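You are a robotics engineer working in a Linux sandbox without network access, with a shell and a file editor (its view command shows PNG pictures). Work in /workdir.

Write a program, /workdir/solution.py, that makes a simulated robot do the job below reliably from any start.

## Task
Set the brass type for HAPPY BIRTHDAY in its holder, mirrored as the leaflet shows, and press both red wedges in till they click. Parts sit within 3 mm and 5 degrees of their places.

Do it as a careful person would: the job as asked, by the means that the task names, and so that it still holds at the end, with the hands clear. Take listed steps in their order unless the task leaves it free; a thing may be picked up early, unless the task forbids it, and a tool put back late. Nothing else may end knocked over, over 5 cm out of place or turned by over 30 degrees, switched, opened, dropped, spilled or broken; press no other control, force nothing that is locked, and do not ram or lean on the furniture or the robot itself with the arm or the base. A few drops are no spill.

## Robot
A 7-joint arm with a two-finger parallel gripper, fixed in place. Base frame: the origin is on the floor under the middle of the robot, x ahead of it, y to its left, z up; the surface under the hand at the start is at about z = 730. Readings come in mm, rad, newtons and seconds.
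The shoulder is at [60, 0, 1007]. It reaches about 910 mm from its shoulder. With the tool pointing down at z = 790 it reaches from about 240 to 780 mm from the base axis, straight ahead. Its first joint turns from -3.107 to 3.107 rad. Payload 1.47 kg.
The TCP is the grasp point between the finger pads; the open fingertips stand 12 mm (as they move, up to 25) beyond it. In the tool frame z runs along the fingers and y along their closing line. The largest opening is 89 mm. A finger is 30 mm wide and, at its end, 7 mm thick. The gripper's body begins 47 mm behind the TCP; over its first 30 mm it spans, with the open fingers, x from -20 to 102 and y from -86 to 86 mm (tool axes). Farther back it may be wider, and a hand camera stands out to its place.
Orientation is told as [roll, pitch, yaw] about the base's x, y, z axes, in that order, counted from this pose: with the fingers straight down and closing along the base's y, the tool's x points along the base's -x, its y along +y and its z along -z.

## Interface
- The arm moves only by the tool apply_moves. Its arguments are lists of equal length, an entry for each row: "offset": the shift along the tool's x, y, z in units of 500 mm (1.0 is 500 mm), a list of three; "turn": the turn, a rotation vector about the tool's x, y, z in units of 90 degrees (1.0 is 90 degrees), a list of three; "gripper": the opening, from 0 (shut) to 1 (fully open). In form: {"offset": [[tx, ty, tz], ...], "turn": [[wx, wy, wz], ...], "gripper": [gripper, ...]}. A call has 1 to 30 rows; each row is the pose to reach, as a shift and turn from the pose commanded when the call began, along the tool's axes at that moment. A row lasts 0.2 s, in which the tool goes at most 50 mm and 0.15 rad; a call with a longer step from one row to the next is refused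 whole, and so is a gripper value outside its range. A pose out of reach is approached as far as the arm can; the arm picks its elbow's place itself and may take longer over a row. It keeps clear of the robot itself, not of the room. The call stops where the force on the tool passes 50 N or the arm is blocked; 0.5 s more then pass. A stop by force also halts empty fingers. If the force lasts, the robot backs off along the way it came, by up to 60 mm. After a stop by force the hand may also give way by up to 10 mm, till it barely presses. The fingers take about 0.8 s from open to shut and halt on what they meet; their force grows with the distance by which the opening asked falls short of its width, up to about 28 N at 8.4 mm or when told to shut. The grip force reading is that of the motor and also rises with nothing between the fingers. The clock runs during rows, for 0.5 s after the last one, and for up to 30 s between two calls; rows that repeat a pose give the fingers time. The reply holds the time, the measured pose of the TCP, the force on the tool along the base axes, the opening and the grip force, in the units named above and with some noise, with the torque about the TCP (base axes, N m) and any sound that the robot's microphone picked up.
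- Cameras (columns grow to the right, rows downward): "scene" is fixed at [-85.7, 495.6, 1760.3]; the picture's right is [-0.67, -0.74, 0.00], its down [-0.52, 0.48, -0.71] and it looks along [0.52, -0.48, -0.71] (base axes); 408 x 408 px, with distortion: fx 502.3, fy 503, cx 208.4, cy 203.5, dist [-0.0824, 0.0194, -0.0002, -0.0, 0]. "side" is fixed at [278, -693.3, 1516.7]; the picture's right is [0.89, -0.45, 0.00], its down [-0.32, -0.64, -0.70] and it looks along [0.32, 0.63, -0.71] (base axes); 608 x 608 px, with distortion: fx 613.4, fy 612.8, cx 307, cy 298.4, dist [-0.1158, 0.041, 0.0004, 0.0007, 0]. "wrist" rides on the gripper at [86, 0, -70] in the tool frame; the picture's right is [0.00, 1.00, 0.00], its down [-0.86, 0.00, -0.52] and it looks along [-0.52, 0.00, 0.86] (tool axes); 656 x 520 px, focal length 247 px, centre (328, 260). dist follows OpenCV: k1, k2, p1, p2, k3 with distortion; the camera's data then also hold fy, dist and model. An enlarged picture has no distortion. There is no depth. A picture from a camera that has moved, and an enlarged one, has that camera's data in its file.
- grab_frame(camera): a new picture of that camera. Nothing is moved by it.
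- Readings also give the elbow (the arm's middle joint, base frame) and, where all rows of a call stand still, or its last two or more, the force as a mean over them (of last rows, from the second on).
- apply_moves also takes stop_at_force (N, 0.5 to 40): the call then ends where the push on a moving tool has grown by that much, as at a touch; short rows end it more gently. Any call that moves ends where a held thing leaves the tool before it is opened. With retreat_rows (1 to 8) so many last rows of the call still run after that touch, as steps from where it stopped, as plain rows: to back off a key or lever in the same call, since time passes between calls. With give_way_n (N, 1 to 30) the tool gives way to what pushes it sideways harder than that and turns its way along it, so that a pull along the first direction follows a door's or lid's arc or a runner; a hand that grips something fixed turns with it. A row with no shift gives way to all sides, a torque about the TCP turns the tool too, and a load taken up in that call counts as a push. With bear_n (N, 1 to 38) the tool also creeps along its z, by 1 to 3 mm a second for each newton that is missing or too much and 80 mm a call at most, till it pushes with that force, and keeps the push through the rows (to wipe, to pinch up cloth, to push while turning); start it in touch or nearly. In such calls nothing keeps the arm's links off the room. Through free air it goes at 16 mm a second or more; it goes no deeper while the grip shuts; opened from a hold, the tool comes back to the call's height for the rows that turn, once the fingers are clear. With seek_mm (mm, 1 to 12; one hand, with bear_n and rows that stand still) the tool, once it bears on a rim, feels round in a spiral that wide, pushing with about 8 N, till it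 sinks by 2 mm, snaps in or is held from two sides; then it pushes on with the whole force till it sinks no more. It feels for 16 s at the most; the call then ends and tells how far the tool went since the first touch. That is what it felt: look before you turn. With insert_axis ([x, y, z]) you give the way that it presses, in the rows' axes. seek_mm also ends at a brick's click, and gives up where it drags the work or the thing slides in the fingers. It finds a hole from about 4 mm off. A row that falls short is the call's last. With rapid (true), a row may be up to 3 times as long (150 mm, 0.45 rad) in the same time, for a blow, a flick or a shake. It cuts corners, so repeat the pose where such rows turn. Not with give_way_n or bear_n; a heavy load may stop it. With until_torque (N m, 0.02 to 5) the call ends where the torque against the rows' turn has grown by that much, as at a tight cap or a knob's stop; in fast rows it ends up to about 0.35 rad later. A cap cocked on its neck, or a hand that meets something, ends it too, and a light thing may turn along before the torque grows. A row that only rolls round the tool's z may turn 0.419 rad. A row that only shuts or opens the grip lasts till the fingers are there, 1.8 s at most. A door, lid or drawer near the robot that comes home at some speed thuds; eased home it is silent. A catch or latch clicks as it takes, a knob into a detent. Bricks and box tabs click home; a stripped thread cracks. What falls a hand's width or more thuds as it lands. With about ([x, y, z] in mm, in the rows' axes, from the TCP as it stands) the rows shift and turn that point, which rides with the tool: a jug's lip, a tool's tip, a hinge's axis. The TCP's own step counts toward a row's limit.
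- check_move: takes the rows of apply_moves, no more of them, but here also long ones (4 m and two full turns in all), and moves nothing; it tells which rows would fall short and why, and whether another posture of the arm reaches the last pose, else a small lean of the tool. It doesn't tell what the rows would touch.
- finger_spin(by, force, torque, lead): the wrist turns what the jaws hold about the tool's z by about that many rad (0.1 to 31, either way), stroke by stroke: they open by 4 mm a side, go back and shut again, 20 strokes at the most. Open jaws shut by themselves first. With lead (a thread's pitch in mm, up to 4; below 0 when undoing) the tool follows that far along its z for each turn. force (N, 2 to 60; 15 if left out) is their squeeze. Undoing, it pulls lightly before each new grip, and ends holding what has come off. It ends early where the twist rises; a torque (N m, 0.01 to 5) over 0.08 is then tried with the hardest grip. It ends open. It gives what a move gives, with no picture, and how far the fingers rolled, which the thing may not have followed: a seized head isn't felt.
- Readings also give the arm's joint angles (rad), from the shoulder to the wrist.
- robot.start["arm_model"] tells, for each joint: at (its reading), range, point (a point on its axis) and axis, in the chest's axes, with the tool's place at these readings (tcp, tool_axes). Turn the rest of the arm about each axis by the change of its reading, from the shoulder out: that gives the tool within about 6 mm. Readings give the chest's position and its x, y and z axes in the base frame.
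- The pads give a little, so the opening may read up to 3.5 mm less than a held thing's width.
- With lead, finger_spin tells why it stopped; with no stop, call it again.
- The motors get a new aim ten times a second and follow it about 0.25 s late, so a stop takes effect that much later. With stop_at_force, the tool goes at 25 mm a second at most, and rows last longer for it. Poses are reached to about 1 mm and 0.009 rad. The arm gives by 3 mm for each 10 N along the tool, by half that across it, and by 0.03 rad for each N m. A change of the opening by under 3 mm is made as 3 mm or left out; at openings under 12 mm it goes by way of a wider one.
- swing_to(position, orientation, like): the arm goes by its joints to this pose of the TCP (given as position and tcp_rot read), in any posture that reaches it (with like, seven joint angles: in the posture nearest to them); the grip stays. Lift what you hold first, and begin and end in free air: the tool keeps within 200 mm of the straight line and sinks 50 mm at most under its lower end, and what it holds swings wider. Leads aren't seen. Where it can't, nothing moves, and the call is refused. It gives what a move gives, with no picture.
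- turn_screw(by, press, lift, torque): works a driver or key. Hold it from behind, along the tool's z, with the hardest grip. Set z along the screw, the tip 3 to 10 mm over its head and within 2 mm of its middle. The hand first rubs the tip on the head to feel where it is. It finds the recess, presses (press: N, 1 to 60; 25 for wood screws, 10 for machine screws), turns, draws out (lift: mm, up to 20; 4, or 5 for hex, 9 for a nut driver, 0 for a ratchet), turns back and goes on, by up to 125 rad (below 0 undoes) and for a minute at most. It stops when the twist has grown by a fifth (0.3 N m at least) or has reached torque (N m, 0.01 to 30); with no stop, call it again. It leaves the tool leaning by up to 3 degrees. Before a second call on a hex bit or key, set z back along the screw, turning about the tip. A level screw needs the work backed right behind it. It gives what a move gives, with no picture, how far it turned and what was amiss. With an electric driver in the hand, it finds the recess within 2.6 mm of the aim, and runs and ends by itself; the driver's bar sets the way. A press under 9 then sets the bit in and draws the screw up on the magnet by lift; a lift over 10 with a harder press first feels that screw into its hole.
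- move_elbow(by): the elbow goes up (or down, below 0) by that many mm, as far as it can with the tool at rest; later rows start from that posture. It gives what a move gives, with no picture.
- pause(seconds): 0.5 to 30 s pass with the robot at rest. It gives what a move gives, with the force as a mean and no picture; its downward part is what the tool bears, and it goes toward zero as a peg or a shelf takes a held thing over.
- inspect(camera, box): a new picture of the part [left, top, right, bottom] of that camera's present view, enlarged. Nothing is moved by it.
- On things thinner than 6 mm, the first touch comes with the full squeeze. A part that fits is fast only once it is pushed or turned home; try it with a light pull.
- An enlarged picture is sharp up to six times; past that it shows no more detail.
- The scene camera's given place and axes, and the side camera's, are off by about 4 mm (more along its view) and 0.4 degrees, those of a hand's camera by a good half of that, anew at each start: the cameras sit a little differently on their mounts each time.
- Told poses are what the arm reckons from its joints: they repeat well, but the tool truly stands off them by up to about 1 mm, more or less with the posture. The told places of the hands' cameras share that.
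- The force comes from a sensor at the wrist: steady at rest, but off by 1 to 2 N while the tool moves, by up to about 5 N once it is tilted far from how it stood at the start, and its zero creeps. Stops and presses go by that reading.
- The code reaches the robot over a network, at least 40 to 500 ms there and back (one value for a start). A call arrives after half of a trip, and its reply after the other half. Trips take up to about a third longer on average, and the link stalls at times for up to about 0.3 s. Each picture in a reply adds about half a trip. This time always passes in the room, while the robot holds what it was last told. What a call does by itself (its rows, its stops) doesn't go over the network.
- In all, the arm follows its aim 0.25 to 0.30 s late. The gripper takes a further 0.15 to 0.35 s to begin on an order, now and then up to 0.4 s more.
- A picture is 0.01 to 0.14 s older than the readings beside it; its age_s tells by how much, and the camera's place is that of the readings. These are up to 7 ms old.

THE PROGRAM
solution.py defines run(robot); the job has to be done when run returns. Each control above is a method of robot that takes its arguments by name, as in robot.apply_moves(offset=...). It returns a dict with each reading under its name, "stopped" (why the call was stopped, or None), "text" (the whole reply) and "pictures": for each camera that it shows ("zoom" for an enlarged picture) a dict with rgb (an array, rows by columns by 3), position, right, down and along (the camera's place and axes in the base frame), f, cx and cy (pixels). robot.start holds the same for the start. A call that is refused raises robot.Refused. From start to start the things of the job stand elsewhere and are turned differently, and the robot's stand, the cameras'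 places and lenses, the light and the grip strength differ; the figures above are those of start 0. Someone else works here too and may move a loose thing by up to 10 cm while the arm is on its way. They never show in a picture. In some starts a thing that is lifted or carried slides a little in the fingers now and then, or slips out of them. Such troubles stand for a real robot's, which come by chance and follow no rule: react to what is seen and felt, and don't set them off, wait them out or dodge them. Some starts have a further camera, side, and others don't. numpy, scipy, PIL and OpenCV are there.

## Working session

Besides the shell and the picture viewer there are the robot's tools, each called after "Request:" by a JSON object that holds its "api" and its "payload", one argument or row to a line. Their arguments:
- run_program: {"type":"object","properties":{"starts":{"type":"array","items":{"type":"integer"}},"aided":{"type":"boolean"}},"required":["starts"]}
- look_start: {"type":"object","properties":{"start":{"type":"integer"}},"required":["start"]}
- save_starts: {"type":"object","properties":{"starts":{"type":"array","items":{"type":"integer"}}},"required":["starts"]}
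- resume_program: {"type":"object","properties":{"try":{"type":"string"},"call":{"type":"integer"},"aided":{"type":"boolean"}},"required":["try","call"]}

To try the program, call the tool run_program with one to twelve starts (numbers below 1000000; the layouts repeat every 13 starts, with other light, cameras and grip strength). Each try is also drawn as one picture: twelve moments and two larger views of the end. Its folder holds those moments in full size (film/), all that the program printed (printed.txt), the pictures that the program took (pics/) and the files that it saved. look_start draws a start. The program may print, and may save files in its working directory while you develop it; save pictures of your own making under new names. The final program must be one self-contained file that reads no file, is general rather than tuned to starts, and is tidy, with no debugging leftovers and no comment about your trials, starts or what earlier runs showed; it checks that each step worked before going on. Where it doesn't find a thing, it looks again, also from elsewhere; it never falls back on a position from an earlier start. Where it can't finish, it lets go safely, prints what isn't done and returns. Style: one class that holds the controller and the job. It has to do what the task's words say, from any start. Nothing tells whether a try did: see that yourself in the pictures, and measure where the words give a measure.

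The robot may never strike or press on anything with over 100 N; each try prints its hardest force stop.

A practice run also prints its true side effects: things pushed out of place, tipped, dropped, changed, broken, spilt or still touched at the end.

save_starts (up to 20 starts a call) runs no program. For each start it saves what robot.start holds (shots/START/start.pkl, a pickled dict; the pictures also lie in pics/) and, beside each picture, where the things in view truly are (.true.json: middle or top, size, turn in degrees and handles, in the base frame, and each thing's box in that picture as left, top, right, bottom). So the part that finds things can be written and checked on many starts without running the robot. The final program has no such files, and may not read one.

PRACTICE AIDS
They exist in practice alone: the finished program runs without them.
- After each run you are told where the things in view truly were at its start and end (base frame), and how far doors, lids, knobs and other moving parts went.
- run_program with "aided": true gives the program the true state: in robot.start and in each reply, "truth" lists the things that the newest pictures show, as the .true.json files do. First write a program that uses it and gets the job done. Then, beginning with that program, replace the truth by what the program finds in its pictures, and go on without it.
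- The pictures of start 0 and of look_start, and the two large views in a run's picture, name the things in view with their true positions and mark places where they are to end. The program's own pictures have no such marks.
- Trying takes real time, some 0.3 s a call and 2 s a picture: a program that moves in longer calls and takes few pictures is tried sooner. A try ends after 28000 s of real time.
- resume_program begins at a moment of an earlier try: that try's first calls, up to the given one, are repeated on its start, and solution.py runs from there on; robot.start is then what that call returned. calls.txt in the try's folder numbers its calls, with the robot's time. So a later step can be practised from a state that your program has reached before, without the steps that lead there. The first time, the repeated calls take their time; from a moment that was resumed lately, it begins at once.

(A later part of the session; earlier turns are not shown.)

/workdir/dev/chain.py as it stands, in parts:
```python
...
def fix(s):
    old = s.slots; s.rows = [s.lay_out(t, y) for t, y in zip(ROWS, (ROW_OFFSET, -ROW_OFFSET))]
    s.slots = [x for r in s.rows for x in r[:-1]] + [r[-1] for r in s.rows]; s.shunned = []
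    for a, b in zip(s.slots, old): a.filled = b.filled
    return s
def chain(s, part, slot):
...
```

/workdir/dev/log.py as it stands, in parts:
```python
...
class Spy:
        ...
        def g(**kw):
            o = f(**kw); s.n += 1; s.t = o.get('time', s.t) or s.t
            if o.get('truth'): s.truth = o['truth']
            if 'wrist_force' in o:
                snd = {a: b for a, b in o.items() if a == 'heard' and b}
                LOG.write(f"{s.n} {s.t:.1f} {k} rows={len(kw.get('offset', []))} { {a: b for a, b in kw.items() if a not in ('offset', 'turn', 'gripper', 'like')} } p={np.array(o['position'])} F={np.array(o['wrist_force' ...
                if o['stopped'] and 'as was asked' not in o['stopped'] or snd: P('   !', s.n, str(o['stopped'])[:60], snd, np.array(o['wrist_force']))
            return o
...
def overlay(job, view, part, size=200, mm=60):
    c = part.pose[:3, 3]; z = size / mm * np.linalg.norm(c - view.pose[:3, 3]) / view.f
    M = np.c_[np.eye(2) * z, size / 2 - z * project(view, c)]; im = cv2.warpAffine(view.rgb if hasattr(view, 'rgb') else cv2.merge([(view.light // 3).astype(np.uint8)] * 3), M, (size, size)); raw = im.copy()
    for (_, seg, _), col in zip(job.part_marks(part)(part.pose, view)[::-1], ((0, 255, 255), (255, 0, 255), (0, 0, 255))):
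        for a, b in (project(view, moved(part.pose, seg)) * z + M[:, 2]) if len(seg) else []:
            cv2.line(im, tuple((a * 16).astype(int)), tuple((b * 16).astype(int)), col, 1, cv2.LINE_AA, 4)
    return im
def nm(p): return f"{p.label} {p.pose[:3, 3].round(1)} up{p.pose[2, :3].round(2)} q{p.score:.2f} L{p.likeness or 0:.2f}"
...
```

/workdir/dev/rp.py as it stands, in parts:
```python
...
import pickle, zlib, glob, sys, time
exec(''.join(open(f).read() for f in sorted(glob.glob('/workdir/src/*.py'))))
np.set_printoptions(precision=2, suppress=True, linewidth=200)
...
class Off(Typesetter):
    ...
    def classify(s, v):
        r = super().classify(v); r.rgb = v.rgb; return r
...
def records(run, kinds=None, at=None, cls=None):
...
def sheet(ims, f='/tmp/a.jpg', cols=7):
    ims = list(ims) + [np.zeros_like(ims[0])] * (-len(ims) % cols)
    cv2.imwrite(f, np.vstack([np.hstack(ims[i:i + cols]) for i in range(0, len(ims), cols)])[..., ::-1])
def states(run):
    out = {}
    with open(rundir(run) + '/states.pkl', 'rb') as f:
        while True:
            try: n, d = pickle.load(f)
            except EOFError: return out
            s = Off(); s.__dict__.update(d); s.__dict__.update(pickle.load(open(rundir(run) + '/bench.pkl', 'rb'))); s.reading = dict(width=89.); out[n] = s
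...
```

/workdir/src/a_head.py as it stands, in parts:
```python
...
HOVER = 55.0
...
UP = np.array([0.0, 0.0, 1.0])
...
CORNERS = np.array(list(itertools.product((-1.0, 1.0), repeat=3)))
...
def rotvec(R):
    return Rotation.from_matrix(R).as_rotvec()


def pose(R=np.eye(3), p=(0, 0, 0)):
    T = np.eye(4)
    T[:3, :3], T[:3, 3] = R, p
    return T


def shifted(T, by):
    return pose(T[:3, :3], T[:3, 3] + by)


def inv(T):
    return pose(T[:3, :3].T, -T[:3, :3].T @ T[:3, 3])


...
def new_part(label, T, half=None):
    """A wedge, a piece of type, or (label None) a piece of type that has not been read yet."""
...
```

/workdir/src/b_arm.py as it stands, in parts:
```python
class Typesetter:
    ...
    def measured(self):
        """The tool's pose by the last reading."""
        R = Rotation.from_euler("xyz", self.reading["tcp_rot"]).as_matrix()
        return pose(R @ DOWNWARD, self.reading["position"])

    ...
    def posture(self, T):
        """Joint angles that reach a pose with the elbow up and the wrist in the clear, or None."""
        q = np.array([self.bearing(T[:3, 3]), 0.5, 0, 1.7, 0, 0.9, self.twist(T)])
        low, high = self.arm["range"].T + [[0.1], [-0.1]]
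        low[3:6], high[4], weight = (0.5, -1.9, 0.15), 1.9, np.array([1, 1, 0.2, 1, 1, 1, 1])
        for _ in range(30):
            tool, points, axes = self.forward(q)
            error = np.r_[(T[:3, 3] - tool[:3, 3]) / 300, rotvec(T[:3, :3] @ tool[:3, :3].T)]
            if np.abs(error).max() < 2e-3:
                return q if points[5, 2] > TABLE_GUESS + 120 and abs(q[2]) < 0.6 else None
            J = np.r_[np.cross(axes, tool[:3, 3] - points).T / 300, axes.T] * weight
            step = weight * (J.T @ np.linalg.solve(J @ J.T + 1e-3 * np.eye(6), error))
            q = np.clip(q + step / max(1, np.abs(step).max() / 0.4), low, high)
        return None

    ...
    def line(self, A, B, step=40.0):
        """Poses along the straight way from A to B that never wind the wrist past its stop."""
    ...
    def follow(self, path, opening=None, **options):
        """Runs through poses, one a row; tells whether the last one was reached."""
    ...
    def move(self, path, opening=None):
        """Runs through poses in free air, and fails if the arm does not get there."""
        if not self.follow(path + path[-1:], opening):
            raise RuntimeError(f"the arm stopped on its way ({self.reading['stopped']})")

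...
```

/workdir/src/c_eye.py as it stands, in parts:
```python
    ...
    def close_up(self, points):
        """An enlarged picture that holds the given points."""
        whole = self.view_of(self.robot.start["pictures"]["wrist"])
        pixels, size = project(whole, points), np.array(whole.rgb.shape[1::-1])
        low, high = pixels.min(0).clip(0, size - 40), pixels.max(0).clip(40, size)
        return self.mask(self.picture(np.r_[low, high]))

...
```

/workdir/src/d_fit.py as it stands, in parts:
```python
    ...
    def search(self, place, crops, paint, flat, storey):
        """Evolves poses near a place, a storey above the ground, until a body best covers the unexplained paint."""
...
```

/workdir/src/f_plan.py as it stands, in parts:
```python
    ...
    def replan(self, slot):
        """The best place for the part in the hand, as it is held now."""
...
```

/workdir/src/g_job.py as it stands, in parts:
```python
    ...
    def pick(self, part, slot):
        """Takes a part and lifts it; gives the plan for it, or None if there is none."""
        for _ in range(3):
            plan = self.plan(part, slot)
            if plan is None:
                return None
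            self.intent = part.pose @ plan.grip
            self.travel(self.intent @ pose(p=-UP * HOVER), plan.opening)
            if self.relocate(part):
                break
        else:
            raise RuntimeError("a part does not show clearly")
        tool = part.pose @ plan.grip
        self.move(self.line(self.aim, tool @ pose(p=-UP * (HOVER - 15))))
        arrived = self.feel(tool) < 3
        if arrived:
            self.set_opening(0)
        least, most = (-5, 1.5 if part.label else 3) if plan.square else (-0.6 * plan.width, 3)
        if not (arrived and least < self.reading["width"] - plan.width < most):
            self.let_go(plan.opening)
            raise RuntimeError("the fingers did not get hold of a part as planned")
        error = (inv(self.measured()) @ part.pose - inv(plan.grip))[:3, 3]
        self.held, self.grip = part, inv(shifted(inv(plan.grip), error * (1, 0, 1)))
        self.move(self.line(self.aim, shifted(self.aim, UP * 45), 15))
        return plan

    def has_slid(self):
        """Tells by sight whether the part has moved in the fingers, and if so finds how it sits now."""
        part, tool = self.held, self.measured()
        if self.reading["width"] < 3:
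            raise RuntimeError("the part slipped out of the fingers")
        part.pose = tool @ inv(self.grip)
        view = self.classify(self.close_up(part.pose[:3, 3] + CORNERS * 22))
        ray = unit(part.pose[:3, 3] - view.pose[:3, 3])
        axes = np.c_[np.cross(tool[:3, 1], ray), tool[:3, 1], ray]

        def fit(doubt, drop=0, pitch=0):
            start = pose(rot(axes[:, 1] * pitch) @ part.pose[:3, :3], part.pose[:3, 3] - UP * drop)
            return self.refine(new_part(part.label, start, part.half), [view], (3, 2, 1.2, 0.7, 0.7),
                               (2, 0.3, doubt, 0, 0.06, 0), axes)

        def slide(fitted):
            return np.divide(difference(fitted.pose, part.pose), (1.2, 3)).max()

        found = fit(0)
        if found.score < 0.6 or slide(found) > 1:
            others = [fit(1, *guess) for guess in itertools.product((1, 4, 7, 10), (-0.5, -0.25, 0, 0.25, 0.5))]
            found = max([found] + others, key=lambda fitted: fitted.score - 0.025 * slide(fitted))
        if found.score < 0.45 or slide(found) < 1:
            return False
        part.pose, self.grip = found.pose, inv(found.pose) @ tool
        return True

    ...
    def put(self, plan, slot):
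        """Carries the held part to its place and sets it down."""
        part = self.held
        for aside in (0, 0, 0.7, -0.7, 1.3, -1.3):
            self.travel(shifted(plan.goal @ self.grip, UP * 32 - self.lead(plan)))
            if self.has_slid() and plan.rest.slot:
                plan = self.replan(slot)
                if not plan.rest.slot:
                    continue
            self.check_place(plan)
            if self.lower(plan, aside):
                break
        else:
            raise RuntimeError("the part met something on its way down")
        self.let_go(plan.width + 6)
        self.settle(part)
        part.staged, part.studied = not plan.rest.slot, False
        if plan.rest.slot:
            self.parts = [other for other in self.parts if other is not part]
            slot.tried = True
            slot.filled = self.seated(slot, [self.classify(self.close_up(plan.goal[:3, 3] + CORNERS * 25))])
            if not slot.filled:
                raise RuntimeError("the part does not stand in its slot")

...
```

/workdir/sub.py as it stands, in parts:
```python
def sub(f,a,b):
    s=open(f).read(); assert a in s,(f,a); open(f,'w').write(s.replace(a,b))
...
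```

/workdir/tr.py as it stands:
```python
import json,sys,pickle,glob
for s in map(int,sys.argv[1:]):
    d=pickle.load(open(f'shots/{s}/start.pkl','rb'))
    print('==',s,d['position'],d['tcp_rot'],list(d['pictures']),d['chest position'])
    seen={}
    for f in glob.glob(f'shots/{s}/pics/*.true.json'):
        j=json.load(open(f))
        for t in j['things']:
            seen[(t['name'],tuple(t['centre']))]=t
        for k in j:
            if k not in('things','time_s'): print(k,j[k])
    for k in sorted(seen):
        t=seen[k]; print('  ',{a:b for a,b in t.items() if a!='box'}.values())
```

View /tmp/a.jpg

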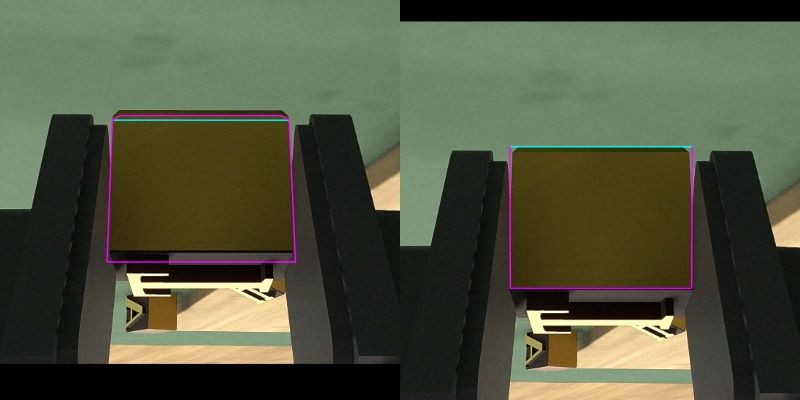

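```bash
cd /workdir && cat > /tmp/t.py <<'E'
exec(open('dev/rp.py').read())
class O(Off):
    def refine(s,*a,**k):
        r=super().refine(*a,**k); s.fits.append(r); return r
ims=[]
for run,n in (('034_start11',563),('032_start520005',362),('029_start8',1102),('027_start5',248)):
    for n,k,s,args in records(run,('has_slid',),(n-1,n),O):
        s.fits=[]
        tool=s.measured(); v=s.classify(s.views[0]); part=s.held; g=s.grip
        p0=new_part(part.label,tool@inv(s.grip),part.half)
        ims.append(overlay(s,v,p0,300))
        print(run,n,s.has_slid(),nm(s.held))
        out=[]
        for f in s.fits:
            G=inv(tool)@f.pose; out.append((round(f.score,2),(G[:3,3]-inv(g)[:3,3]).round(1),np.degrees(rotvec(G[:3,:3]@g[:3,:3]))[1].round(1),f))
        out.sort(key=lambda o:-o[0])
        for o in out[:9]: print('   ',*o[:3])
        small=[o for o in out if abs(o[2])<8]
        ims.append(overlay(s,v,s.held,300)); ims.append(overlay(s,v,small[0][3],300)); print('  small',*small[0][:3])
sheet(ims,cols=3)
E
python /tmp/t.py
```

```text
034_start11 562 True T [419.9 239.2 765.3] up[ 0.44 -0.    0.9 ] q0.86 L0.85
    1.0 [ 3.6 -0.   4. ] 26.0
    0.99 [ 3.3 -0.   4.3] 25.9
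    0.71 [ 0.3 -0.   0.3] -4.6
    0.7 [-0.3 -0.   1. ] -4.3
    0.7 [-0.  -0.   0.8] -4.0
    0.7 [-0.4 -0.   1.4] -3.1
    0.53 [ 1.6 -0.   3.4] 14.8
    0.5 [1.9 0.  3.2] -13.2
    0.47 [-0.4  0.2  0.5] -35.5
  small 0.71 [ 0.3 -0.   0.3] -4.6
032_start520005 361 True None [381.5 338.3 773.5] up[-0.    0.94 -0.35] q0.77 L0.00
    0.72 [-2.3  0.   1.1] -20.5
    0.66 [-2.4 -0.   2.1] 27.9
    0.65 [-1.8 -0.   0.4] -21.6
    0.6 [-0.7  0.   0.1] -17.0
    0.6 [-0.2 -0.   7.4] -0.5
    0.6 [-1.4 -0.   9.5] 0.6
    0.53 [ 0.4 -0.  11. ] 27.3
    0.52 [-0.7 -0.   6.9] 14.4
    0.52 [-2.1 -0.   9. ] 15.6
  small 0.6 [-0.2 -0.   7.4] -0.5
029_start8 1101 True None [400.2 360.6 774. ] up[-0.96  0.   -0.28] q0.58 L0.00
    0.68 [ 1.9 -0.2  1.1] 25.2
    0.66 [ 0.6 -0.   1.1] 16.1
    0.53 [-1.1 -0.  -1. ] -1.1
    0.5 [1.6 0.  2.3] 15.7
    0.45 [ 3.1 -0.2  3.7] 33.6
    0.44 [ 2.9 -0.2  3.9] 33.5
    0.35 [-1.1 -0.  -0.9] -14.4
    0.34 [ 0.2 -0.   0.3] 0.2
    0.34 [ 0.1 -0.   0.8] 1.5
  small 0.53 [-1.1 -0.  -1. ] -1.1
027_start5 247 True None [359.8 320.  774.2] up[-0.    0.95 -0.32] q0.81 L0.00
    0.91 [-0.4 -0.   0.2] -18.6
    0.9 [-1.4  0.   0.7] -20.8
    0.88 [-2.  -0.   1.5] -20.5
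    0.72 [ 0.  -0.   7.5] -0.7
    0.66 [-0.3 -0.   0.8] 28.6
    0.66 [-2.1 -0.   2.4] 28.0
    0.64 [-1.4 -0.   9.5] 0.6
    0.53 [-0.5 -0.   7.1] 14.2
    0.53 [-1.8 -0.   9.2] 15.3
  small 0.72 [ 0.  -0.   7.5] -0.7
```

View /tmp/a.jpg

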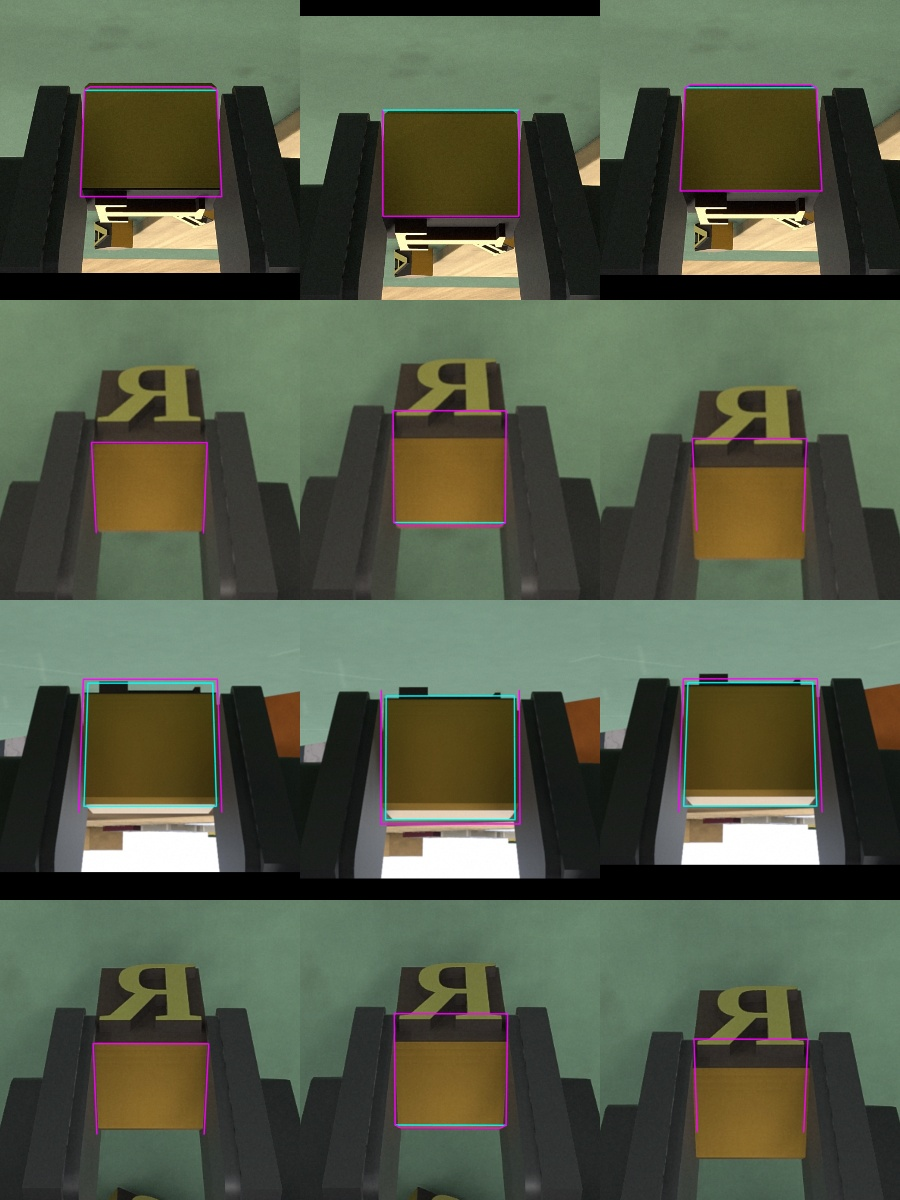

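```bash
cd /workdir && cp -r src /tmp/src_v33 && cat > /tmp/e.py <<'E'
from sub import *
sub('src/b_arm.py','(0.5, -1.9, 0.15)','(0.68, -1.9, 0.15)')
sub('src/f_plan.py' if 'def has_slid' in open('src/f_plan.py').read() else 'src/g_job.py','''        part.pose = tool @ inv(self.grip)
        view = self.classify(self.close_up(part.pose[:3, 3] + CORNERS * 22))
''','''        if part.label is None:
            return False
        part.pose = tool @ inv(self.grip)
        view = self.classify(self.close_up(part.pose[:3, 3] + CORNERS * 22))
''')
f='src/g_job.py'
sub(f,'(-0.5, -0.25, 0, 0.25, 0.5)','(-0.1, 0, 0.1)')
sub(f,'"""Tells by sight whether the part has moved in the fingers, and if so finds how it sits now."""','"""Tells by sight whether a known part has moved in the fingers, and if so finds how it sits now."""')
sub(f,'self.refine(new_part(part.label, start, part.half), [view]','self.refine(new_part(part.label, start), [view]')
sub(f,'''            if self.has_slid() and plan.rest.slot:
                plan = self.replan(slot)
''','''            if self.has_slid():
                plan = self.replan(plan.rest.slot)
''')
E
cat sub.py; PYTHONPATH=. python /tmp/e.py; grep -n 'def has_slid' -A32 src/*.py | cut -c1-140 | head -40; cat dev/chain.py
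```

```text
def sub(f,a,b):
    s=open(f).read(); assert a in s,(f,a); open(f,'w').write(s.replace(a,b))
def between(f,a,b,new):
    s=open(f).read(); i=s.index(a); j=s.index(b,i+1) if b else len(s); open(f,'w').write(s[:i]+new+s[j:])
src/g_job.py:42:    def has_slid(self):
src/g_job.py-43-        """Tells by sight whether a known part has moved in the fingers, and if so finds how it sits now."""
src/g_job.py-44-        part, tool = self.held, self.measured()
src/g_job.py-45-        if self.reading["width"] < 3:
src/g_job.py-46-            raise RuntimeError("the part slipped out of the fingers")
src/g_job.py-47-        if part.label is None:
src/g_job.py-48-            return False
src/g_job.py-49-        part.pose = tool @ inv(self.grip)
src/g_job.py-50-        view = self.classify(self.close_up(part.pose[:3, 3] + CORNERS * 22))
src/g_job.py-51-        ray = unit(part.pose[:3, 3] - view.pose[:3, 3])
src/g_job.py-52-        axes = np.c_[np.cross(tool[:3, 1], ray), tool[:3, 1], ray]
src/g_job.py-53-
src/g_job.py-54-        def fit(doubt, drop=0, pitch=0):
src/g_job.py-55-            start = pose(rot(axes[:, 1] * pitch) @ part.pose[:3, :3], part.pose[:3, 3] - UP * drop)
src/g_job.py-56-            return self.refine(new_part(part.label, start), [view], (3, 2, 1.2, 0.7, 0.7),
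src/g_job.py-57-                               (2, 0.3, doubt, 0, 0.06, 0), axes)
src/g_job.py-58-
src/g_job.py-59-        def slide(fitted):
src/g_job.py-60-            return np.divide(difference(fitted.pose, part.pose), (1.2, 3)).max()
src/g_job.py-61-
src/g_job.py-62-        found = fit(0)
src/g_job.py-63-        if found.score < 0.6 or slide(found) > 1:
src/g_job.py-64-            others = [fit(1, *guess) for guess in itertools.product((1, 4, 7, 10), (-0.1, 0, 0.1))]
src/g_job.py-65-            found = max([found] + others, key=lambda fitted: fitted.score - 0.025 * slide(fitted))
src/g_job.py-66-        if found.score < 0.45 or slide(found) < 1:
src/g_job.py-67-            return False
src/g_job.py-68-        part.pose, self.grip = found.pose, inv(found.pose) @ tool
src/g_job.py-69-        return True
src/g_job.py-70-
src/g_job.py-71-    def check_place(self, plan):
src/g_job.py-72-        """Makes sure that the place below is free, and finds the holder anew if that is the place."""
src/g_job.py-73-        self.intent, self.held.pose = plan.goal, self.measured() @ inv(self.grip)
src/g_job.py-74-        if not plan.rest.slot:
"""Random poses -> plan until SLOT."""
exec(open('/workdir/dev/rp.py').read())
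import copy
def fix(s):
    old = s.slots; s.rows = [s.lay_out(t, y) for t, y in zip(ROWS, (ROW_OFFSET, -ROW_OFFSET))]
    s.slots = [x for r in s.rows for x in r[:-1]] + [r[-1] for r in s.rows]; s.shunned = []
    for a, b in zip(s.slots, old): a.filled = b.filled
    return s
def chain(s, part, slot):
    out = []
    for k in range(6):
        o = s.plan(part, slot)
        if o is None: return out + ['NONE']
        T = part.pose @ o.grip
        out.append(('SLOT' if o.rest.slot else f'up{o.goal[2, 2]:.0f}') + f'({np.degrees(np.arccos(min(1, -T[2, 2]))):.0f},{o.merit:.0f})')
        if o.rest.slot: return out
        part.pose, part.staged = o.goal, True
    return out + ['LOOP']
if __name__ == '__main__':
    rng = np.random.default_rng(int(sys.argv[1])); mode = sys.argv[2]; N = int(sys.argv[3]); lens = []
    base = [fix(next(iter(states(r).values()))) for r in ('025_start0', '025_start10', '025_start12', '025_start2')]
    for i in range(N):
        s = copy.deepcopy(base[i % 4]); k = rng.integers(13 if mode == "channel" else 17); slot = s.slots[k]
        for j, x in enumerate(s.slots): x.filled = j < k
        s.parts = [p for p in s.parts if rng.random() > k / 17]
        while True:
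            part = new_part(slot.part.label, pose()); R = spin(2, rng.uniform(0, 360)) @ QUARTER_TURNS[rng.integers(24)]
            if mode == 'board': p = moved(s.board, np.r_[rng.uniform(-1, 1, 2) * (350, 165), 0])
            elif mode == 'rim': p = moved(s.holder, np.r_[rng.uniform(-1, 1, 2) * (90, 40), 0])
            elif mode == 'channel':
                p = moved(s.holder, (rng.uniform(-75, 75), ROW_OFFSET * rng.choice((-1, 1)), 0)); R = s.holder[:3, :3] @ QUARTER_TURNS[rng.integers(24)]
            ob = s.obstacles(); part.pose = pose(R, np.r_[p[:2], 800])
            while gaps((part.pose @ part.hull)[None], ob)[0] > 0.3: part.pose[2, 3] -= 0.25
            low = moved(part.pose @ part.hull, CORNERS)[:, 2].min()
            if mode == 'board' and abs(low - s.level(part.pose[:3, 3])) < 1.5 and gaps((part.pose @ part.hull)[None], ob[10:])[0] > 6 or mode == 'rim' and low > 755 or mode == 'channel' and low < 750: break
        s.parts.append(part); d = f'{i} {slot.part.label:5} {part.pose[:3, 3].round()} up{part.pose[2, :3].round()} face{part.pose[:2, 2].round(1)}'
        t = time.time(); c = chain(s, part, slot); lens.append(len(c))
        if c[-1][0] != 'S' or len(c) > 3 or len(sys.argv) > 4: print(d, c, f'{time.time() - t:.0f}s', flush=True)
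    print(np.bincount(lens))
```

```bash
cd /workdir && cat > /tmp/t.py <<'E'
exec(open('dev/rp.py').read())
import copy,os,re
k=int(sys.argv[1])
runs=[os.path.basename(os.path.dirname(p)) for p in sorted(glob.glob('runs/03[0-4]*/rec.pkl'))]
for run in runs[k::3]:
    old={int(m[1]):l.strip()[-48:] for l in open(f'runs/{run}/out.txt') for m in [re.match(r'\[(\d+) .*hold SLID',l)] if m}
    try:
      for n,kind,s,args in records(run,('has_slid',)):
        g=s.grip; tool=s.measured(); lab=s.held.label
        try: r=s.has_slid()
        except RuntimeError: continue
        o=old.get(n+1)
        G=inv(s.grip); new=f"{(G[:3,3]-inv(g)[:3,3]).round(1)} {np.degrees(rotvec(G[:3,:3]@g[:3,:3]))[1]:.1f}" if r else None
        if r or o: print(run[4:],n,lab,'|',o and o[o.find('['):],'|',new)
    except Exception as e: print(run,'ERR',repr(e)[:80])
E
for k in 0 1 2; do OMP_NUM_THREADS=1 python /tmp/t.py $k > /tmp/o$k.txt 2>&1 & done; wait; cat /tmp/o[012].txt | cut -c1-140
```

```text
start1 520 Y | [-2.22  0.07  2.36] -2.5 q0.93 L0.94 w25.1 | [-2.2  0.1  2.4] -2.5
start1300 442 T | [ 0.05 -0.01  2.09] 0.9 q0.94 L0.80 w25.2 | [-0.1 -0.   2.3] 1.3
start1300 569 wedge | [1.05 0.03 1.04] 0.3 q0.68 L0.00 w25.2 | [1.1 0.  1. ] 0.3
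start1312 298 None | [-2.64  0.01  2.48] 0.9 q0.91 L0.00 w25.2 | None
start260011 326 None | [-3.54  0.01  5.3 ] 1.9 q0.78 L0.00 w20.7 | None
start260011 482 wedge | [0.27 0.02 0.25] 5.6 q0.74 L0.00 w25.2 | [0.3 0.  0.2] 5.5
start520005 361 None | [-2.34  0.    1.17] -20.4 q0.74 L0.00 w19.9 | None
start520005 532 wedge | [0.41 0.05 0.42] -4.6 q0.50 L0.00 w25.2 | None
start130012 145 None | [-0.09 -0.76  1.71] 0.0 q0.84 L0.00 w34.3 | None
start130012 322 R | [-1.37 -0.03  0.47] -1.9 q0.92 L0.93 w25.2 | [-1.4 -0.   0.5] -1.9
start130012 487 wedge | [-0.8   0.02  2.21] -4.3 q0.55 L0.00 w25.2 | [-0.   0.   1.4] -3.8
start8 829 Y | [0.18 0.02 2.43] 1.9 q0.95 L0.76 w25.2 | [0.2 0.  2.4] 1.9
start8 862 wedge | None | [-0.7 -0.   1.3] -0.8
start1301 88 A | [-0.75  0.02  3.9 ] -1.9 q0.93 L0.80 w25.3 | [-0.8  0.   3.9] -1.9
start1301 446 wedge | [ 0.54  0.04 -0.75] 5.1 q0.74 L0.00 w25.3 | None
start1310 504 Y | [-1.32  0.02  0.39] -3.3 q0.94 L0.92 w25.2 | [-1.3  0.   0.4] -3.3
start130012 74 H | [-0.04  0.03  2.44] -2.2 q0.86 L0.77 w25.2 | [-0.3  0.   2.8] -1.1
start130012 254 None | [-3.12  0.01  5.44] 1.0 q0.92 L0.00 w25.2 | None
start390000 119 None | [-3.68  0.01  5.04] 1.7 q0.70 L0.00 w25.7 | None
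start390000 444 wedge | None | [ 0.2 -0.  -0.1] 5.3
start650001 327 * | [ 0.07 -0.01  2.81] 0.1 q0.98 L0.91 w25.2 | [ 0.1 -0.   2.9] 0.3
start650001 388 T | [-0.81  0.01  4.3 ] -2.2 q0.91 L0.74 w25.2 | [-0.9  0.   4.4] -2.0
start650001 470 Y | [-0.86  0.    3.61] 2.7 q0.92 L0.87 w25.2 | [-0.9  0.   3.6] 2.6
start650001 549 wedge | [ 0.08 -0.01  1.1 ] -4.4 q0.49 L0.00 w25.2 | None
start11 562 T | [ 3.57 -0.02  3.94] 25.9 q1.00 L0.00 w25.1 | [-0.4 -0.   1.4] -3.1
start9 72 H | [-0.98 -0.04  4.1 ] -1.6 q0.93 L0.77 w25.2 | [-1.  -0.   4.1] -1.6
start9 255 Y | [-0.36 -0.05  1.25] -3.3 q0.89 L0.68 w25.2 | [-0.4 -0.1  1.4] -2.9
start9 587 R | [ 0.18 -0.03  2.07] 0.2 q0.89 L0.93 w19.9 | [-0.9 -0.1  1.6] -4.8
start9 716 None | [-1.43  0.01  1.71] 4.7 q0.70 L0.00 w25.2 | None
start1302 162 A | [-1.14  0.03  3.43] -1.8 q0.94 L0.73 w25.2 | [-0.6  0.   2.7] -2.3
start1302 205 None | [-0.1   0.14  0.91] -4.8 q0.73 L0.00 w25.2 | None
start1311 368 None | [-2.13 -0.02  2.94] 1.2 q0.78 L0.00 w20.8 | None
start260003 422 wedge | [-0.04  0.02  1.02] -4.0 q0.48 L0.00 w25.2 | [-0.  0.  1.] -4.0
start390004 544 wedge | [ 2.12 -0.    2.17] 0.8 q0.56 L0.00 w25.2 | [ 2.  -0.   2.3] 0.6
start910008 334 wedge | None | [-0.5 -0.1  1.1] -2.0
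start4 59 * | [-0.1   0.05  2.38] -1.2 q0.97 L0.89 w25.2 | [-0.1  0.   2.4] -1.0
start4 133 P | [-0.51 -0.02  3.82] 2.6 q0.94 L0.78 w25.2 | [-0.5 -0.   3.8] 2.6
```

```bash
cd /workdir && cat > /tmp/t2.py <<'E'
src=open('dev/chain.py').read(); exec(src[:src.index("if __name__")])
import os,re
seen={}
for p in sorted(glob.glob('runs/0[23]*/states.pkl')):
    run=os.path.basename(os.path.dirname(p)); L=int(run.split('start')[1])%13
    if os.path.getsize(p)>100000 and os.path.exists(f'runs/{run}/bench.pkl') and run[:3] not in ('033',): seen[L]=run
k=int(sys.argv[1])
for L in sorted(seen)[k::3]:
    st=states(seen[L]); s0=fix(next(iter(st.values())))
    out=[]
    for i,p in enumerate(s0.parts):
        if np.linalg.norm((p.pose[:3,3]-s0.shoulder)[:2])<690: continue
        s=copy.deepcopy(s0); part=s.parts[i]
        slot=next((x for x in s.slots if x.part.label==part.label),s.slots[0])
        o=s.plan(part,slot)
        out.append(f"{str(part.label)[0]}:{np.linalg.norm((p.pose[:3,3]-s0.shoulder)[:2]):.0f}:"+('NONE' if o is None else f"{'S' if o.rest.slot else 'm'}{np.degrees(np.arccos(min(1,-(part.pose@o.grip)[2,2]))):.0f}{'' if o.square else 'SKEW'}"))
    print(L,seen[L],*out,flush=True)
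E
for k in 0 1 2; do OMP_NUM_THREADS=1 python /tmp/t2.py $k > /tmp/o$k.txt 2>&1 & done; wait; cat /tmp/o[012].txt | cut -c1-200
```

```text
0 032_start390000 w:702:m0 N:757:m13 D:720:m19 *:699:S0 I:747:S10 K:756:m10 A:692:S0
3 032_start260003 w:736:m5 T:734:m5
6 027_start6 N:744:m50 N:710:m15 P:740:m10 Y:723:S5 B:713:S0
9 031_start1309 D:731:S5 T:705:S0
12 032_start130012 w:699:m20 N:749:m10 N:713:m30 D:734:S10 T:697:S0
1 032_start650001 w:715:m0 w:738:m10
4 034_start4 Y:754:m11 K:706:m0 H:716:S5
7 027_start7 D:690:S0 P:692:S0 B:692:S0
10 031_start1310 N:735:m10 N:759:m15 N:807:m35 B:713:S0
2 031_start1302 w:694:S0 N:845:m45SKEW H:864:m45 A:711:S0 K:705:m0 H:727:m5 T:788:m20 B:753:S15 E:711:m0
5 032_start520005 w:697:m60 N:737:m5 N:729:m5 H:785:S25 B:753:S20
8 032_start910008 D:783:m23 H:713:S0 K:706:m0 I:726:S5 B:760:S15 E:711:m0
11 034_start11 N:707:m15 *:716:S9 N:767:m15 Y:711:S0 K:706:m0 B:705:S5
```

```bash
cd /workdir && cat > /tmp/t2.py <<'E'
src=open('dev/chain.py').read(); exec(src[:src.index("if __name__")])
import os,re
for run in ('031_start1302','027_start2'):
  if not glob.glob(f'runs/{run}'): continue
  st=states(run); s0=fix(next(iter(st.values())))
  print(open(f'runs/{run}/out.txt').read().count('TROUBLE'), [l.strip()[:170] for l in open(f'runs/{run}/out.txt') if re.search(r'plan \S+ \[8[4-9]|plan \S+ \[9',l)])
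E
python /tmp/t2.py; grep -h 'plan' runs/031_start1302/out.txt | cut -c1-190 | awk -F'[][]' '{split($4,a," "); if (sqrt((a[1]-60)^2+a[2]^2)>780) print}'; python tr.py 2 2>/dev/null | head -20
```

```text
2 []
[126 128s] plan H [787.9 463.6 750. ] up[ 0. -0.  1.] q0.82 L0.97 -> mat[420. 240. 741.] up[0. 0. 1.] merit 117 w21/29 tilt 40/40 tw -0.4/-1.7 g[  0.  -15.7  22. ] 1.2s
[197 256s] plan None [743.7 494.  741.3] up[ 1. -0. -0.] q0.78 L0.00 -> mat[460. 160. 741.] up[0. 0. 1.] merit 105 w25/36 tilt 55/35 tw -0.8/-1.3 g[25.1  0.  20.4] 0.3s
[389 560s] plan T [783.5 311.1 749.7] up[ 0. -0.  1.] q0.87 L0.96 -> mat[460. 280. 741.] up[0. 0. 1.] merit 125 w19/27 tilt 20/20 tw 0.4/0.4 g[ 0.   9.2 25.5] 0.7s
== 2 [448.4, -115.9, 1054.1] [0.0, 0.0, 0.002] ['scene', 'wrist', 'side'] [0.0, 0.1, 1007.1]
   dict_values(['letter a type', [520.0, 40.0, 741.0], [22.0, 25.0, 23.0], 22.0, 90, [730.0, 751.0]])
   dict_values(['letter a type', [772.0, -17.0, 751.0], [22.0, 25.0, 23.0], 15.0, 0, [739.0, 762.0]])
   dict_values(['letter b type', [723.0, 358.0, 751.0], [20.0, 25.0, 23.0], 165.0, 0, [739.0, 762.0]])
   dict_values(['letter d type', [562.0, 167.0, 751.0], [21.0, 25.0, 23.0], 100.0, 0, [739.0, 762.0]])
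   dict_values(['letter h type', [637.0, 442.0, 751.0], [21.0, 25.0, 23.0], -60.0, 0, [739.0, 762.0]])
   dict_values(['letter h type', [788.0, 466.0, 751.0], [21.0, 25.0, 23.0], -36.0, 0, [739.0, 762.0]])
   dict_values(['letter i type', [706.0, -22.0, 751.0], [12.0, 25.0, 23.0], -102.0, 0, [739.0, 762.0]])
   dict_values(['letter p type', [644.0, 313.0, 751.0], [18.0, 25.0, 23.0], -48.0, 0, [739.0, 762.0]])
   dict_values(['letter p type', [745.0, 497.0, 739.0], [18.0, 25.0, 23.0], -89.0, 90, [730.0, 748.0]])
   dict_values(['letter r type', [549.0, 287.0, 751.0], [20.0, 25.0, 23.0], -126.0, 0, [739.0, 762.0]])
   dict_values(['letter t type', [784.0, 312.0, 751.0], [19.0, 25.0, 23.0], 89.0, 0, [739.0, 762.0]])
   dict_values(['letter y type', [550.0, 417.0, 751.0], [20.0, 25.0, 23.0], -58.0, 0, [739.0, 762.0]])
   dict_values(['letter y type', [647.0, -69.0, 751.0], [20.0, 25.0, 23.0], 62.0, 0, [739.0, 762.0]])
   dict_values(['locking wedge', [630.0, -13.0, 746.0], [14.0, 25.0, 20.0], -87.0, 90, [739.0, 753.0]])
   dict_values(['star type', [559.0, -155.0, 751.0], [27.0, 25.0, 23.0], 81.0, 0, [739.0, 762.0]])
   dict_values(['star type', [705.0, -157.0, 751.0], [27.0, 25.0, 23.0], -65.0, 0, [739.0, 762.0]])
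```

```bash
cd /workdir && cat > /tmp/t2.py <<'E'
src=open('dev/chain.py').read(); src=src[:src.index("if __name__")]
import os,re,glob,sys
code=''.join(open(f).read() for f in sorted(glob.glob('/workdir/src/*.py')))
rp=open('dev/rp.py').read()
for q in ('0.5','0.56','0.62','0.68'):
    G={'__name__':'x','CODE':code.replace('(0.68, -1.9',f'({q}, -1.9')}
    exec(rp.replace("exec(''.join(open(f).read() for f in sorted(glob.glob('/workdir/src/*.py'))))","exec(CODE)"),G)
    globals().update({k:v for k,v in G.items() if k not in('__name__',)})
    st=states('031_start1302'); out=[]
    for n in (min(st),[n for n in st if n>=196][0]):
        s=st[n]; s.shunned=[]
        for part in s.parts:
            r=np.linalg.norm((part.pose[:3,3]-s.shoulder)[:2])
            if r<800: continue
            slot=next((x for x in s.slots if x.part.label==part.label),s.slots[0]); o=s.plan(part,slot)
            out.append(f"{n} {str(part.label)[0]}:{r:.0f}:"+('NONE' if o is None else f"{'S' if o.rest.slot else 'm'}{np.degrees(np.arccos(min(1,-(part.pose@o.grip)[2,2]))):.0f}{'' if o.square else 'SKEW'} q4={s.posture(part.pose@o.grip)[3]:.2f}/{s.posture(shifted(part.pose@o.grip,UP*45))[3]:.2f}"))
    print(q,out)
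E
python /tmp/t2.py; grep -A7 'plan None \[743.7\|plan H \[787.9' runs/031_start1302/moves.txt | cut -c1-170; grep TROUBLE runs/031_start1302/out.txt
```

```text
0.5 ['55 N:845:m60 q4=0.54/0.69', '55 H:864:m40 q4=0.53/0.65', '197 N:843:m55 q4=0.52/0.68']
0.56 ['55 N:845:m60 q4=0.59/0.73', '55 H:864:m45 q4=0.71/0.81', '197 N:843:m60 q4=0.59/0.72']
0.62 ['55 N:845:m45SKEW q4=0.70/0.79', '55 H:864:m45 q4=0.71/0.81', '197 N:843:m35SKEW q4=0.75/0.80']
0.68 ['55 N:845:m45SKEW q4=0.70/0.79', '55 H:864:m45 q4=0.71/0.81', '197 N:843:m35SKEW q4=0.75/0.80']
# plan H [787.9 463.6 750. ] up[ 0. -0.  1.] q0.82 L0.97 -> mat[420. 240. 741.] up[0. 0. 1.] merit 117 w21/29 tilt 40/40 tw -0.4/-1.7 g[  0.  -15.7  22. ] 1.2s
127 135.1 apply_moves rows=25 {} p=[756.3 423.1 813.8] F=[0.7 0.4 0.1] w=27.6 q=[ 0.21  1.16  0.51  1.09 -0.19  0.36 -0.49]  
      err [-1.07  0.36 -0.31] [-0.11  0.37  0.33]
#   hover d [-0.49  1.55 -0.4 ] 0.5deg q0.93 L0.97
129 136.5 apply_moves rows=2 {} p=[761.5 431.8 801.2] F=[0.5 0.4 0. ] w=27.6 q=[ 0.24  1.23  0.51  0.99 -0.19  0.39 -0.5 ]  
      err [-1.49 -0.03 -1.06] [0.06 0.45 0.23]
130 139.6 apply_moves rows=7 {'stop_at_force': 8.0} p=[777.  452.5 771.5] F=[0.6 0.5 0.2] w=27.6 q=[ 0.38  1.49  0.5   0.53 -0.17  0.55 -0.55]  
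      err [-1.17 -0.04 -0.09] [0.13 0.21 0.1 ]
--
# plan None [743.7 494.  741.3] up[ 1. -0. -0.] q0.78 L0.00 -> mat[460. 160. 741.] up[0. 0. 1.] merit 105 w25/36 tilt 55/35 tw -0.8/-1.3 g[25.1  0.  20.4] 0.3s
198 264.2 apply_moves rows=30 {} p=[681.2 337.9 844.7] F=[0.9 0.7 0.5] w=36.0 q=[-0.35  1.03  0.96  1.62 -0.16  0.41 -0.21]  
199 267.6 apply_moves rows=13 {} p=[733.3 429.1 797.7] F=[0.7 0.8 0.1] w=36.0 q=[-0.1   1.52  1.16  1.02 -0.39  0.56 -1.16]  
      err [ 0.41 -0.3  -0.31] [0.04 0.17 0.08]
#   hover d [ 0.06 -0.61 -0.  ] 0.5deg q0.72 L0.00
201 269.0 apply_moves rows=2 {} p=[735.1 440.5 788.4] F=[ 0.8  0.7 -0.2] w=36.0 q=[-0.04  1.55  1.16  0.93 -0.38  0.59 -1.18]  
      err [-0.33 -0.33 -1.  ] [0.01 0.1  0.15]
202 272.0 apply_moves rows=6 {'stop_at_force': 8.0} p=[741.  472.7 766.4] F=[ 0.9  0.8 -0.1] w=36.0 q=[ 0.2   1.66  1.18  0.54 -0.33  0.71 -1.26]  
[62 63s] TROUBLE RuntimeError('the fingers did not get hold of a part as planned') ['pick']
[329 502s] TROUBLE RuntimeError('the part does not stand in its slot') ['put']
```

```bash
cd /workdir && cat > /tmp/e.py <<'E'
from sub import *
sub('src/b_arm.py','(0.68, -1.9, 0.15)','(0.5, -1.9, 0.15)')
f='src/g_job.py'
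sub(f,'''        self.move(self.line(self.aim, shifted(self.aim, UP * 45), 15))
        return plan
''','''        if not self.follow(self.line(self.aim, shifted(self.aim, UP * 45), 15)):
            self.move(self.line(self.aim, tool @ pose(p=-UP * HOVER), 15))
        return plan
''')
sub(f,'"""Takes a part and lifts it; gives the plan for it, or None if there is none."""','"""Takes a part and lifts it, along the tool if the reach asks for that; gives the plan for it, if any."""')
E
PYTHONPATH=. python /tmp/e.py && python build.py dev/log.py && awk 'length>120' src/*.py; grep -n 'TROUBLE' -B8 runs/031_start1302/out.txt | cut -c1-200; du -sh runs; df -h . | tail -1
```

```text
1-[3 5s]   holder [635.29 150.6  757.  ] [-0.   -0.   -0.66] m0.31
2-[6 8s] cal [ 84.73   2.94 -70.03] [-0.28  0.04 -0.09]
3-[8 10s]   holder [634.01 144.72 757.  ] [-0.   -0.    0.94] m0.41
4-[55 38s] survey 19 holder [634.51 144.58 757.62] -1.5715 board [669.72 144.09 735.12] leaf (array([831.34, 115.01, 730.61]), array([ 0.44, -0.  ,  0.9 ])) 51s .................
5-    w0.70 w0.64 N0.60 N0.71 H0.84 *0.85 A0.93 I0.85 K0.92 Y0.82 H0.91 *0.86 T0.90 B0.94 R0.83 E0.95 P0.93 Y0.85 D0.89
6-[55 38s] plan * [ 558.5 -154.9  749.9] up[0. 0. 1.] q0.86 L0.99 -> SLOT merit 145 w25/33 tilt 0/0 tw 1.4/1.7 g[-0.1  0.  29.6] 1.0s
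7-[57 54s]   hover d [-0.52 -0.71 -0.1 ] 0.2deg q0.99 L0.98
8-[59 58s]   feel [ 0.   -0.07  0.34] F [0.3 0.4 0.2]
9:[62 63s] TROUBLE RuntimeError('the fingers did not get hold of a part as planned') ['pick']
--
103-[314 477s] plan I [704.9 -22.1 750. ] up[0. 0. 1.] q0.84 L0.95 -> SLOT merit 133 w25/33 tilt 0/0 tw -1.4/1.7 g[-11.    0.   26.6] 0.3s
104-[316 479s]   hover d [ 0.28  0.32 -0.21] 0.3deg q0.89 L0.83
105-[318 484s]   feel [ 0.11  0.15 -0.22] F [1.  0.2 0.2]
106-[322 493s]   hold  [-0.14 -0.01 -0.11] -0.9 q0.87 L0.57 w25.2
107-[323 493s]   holder [634.23 144.   757.4 ] [-0.26  0.03 -0.23] m0.95
108-[325 497s]   feel [ 0.52 -0.1   3.15] F [0.7 0.2 0.4]
109-[326 499s]   feel [-0.07  1.   -0.1 ] F [1.  2.5 0. ]
110-[329 502s]   seated I False [ 0.08 -0.14 -0.72] [ 0.05 -0.9   0.12] q0.89 L0.75
111:[329 502s] TROUBLE RuntimeError('the part does not stand in its slot') ['put']
7.6G	runs
/dev/vda        252G  9.7G   72G  12% /
```

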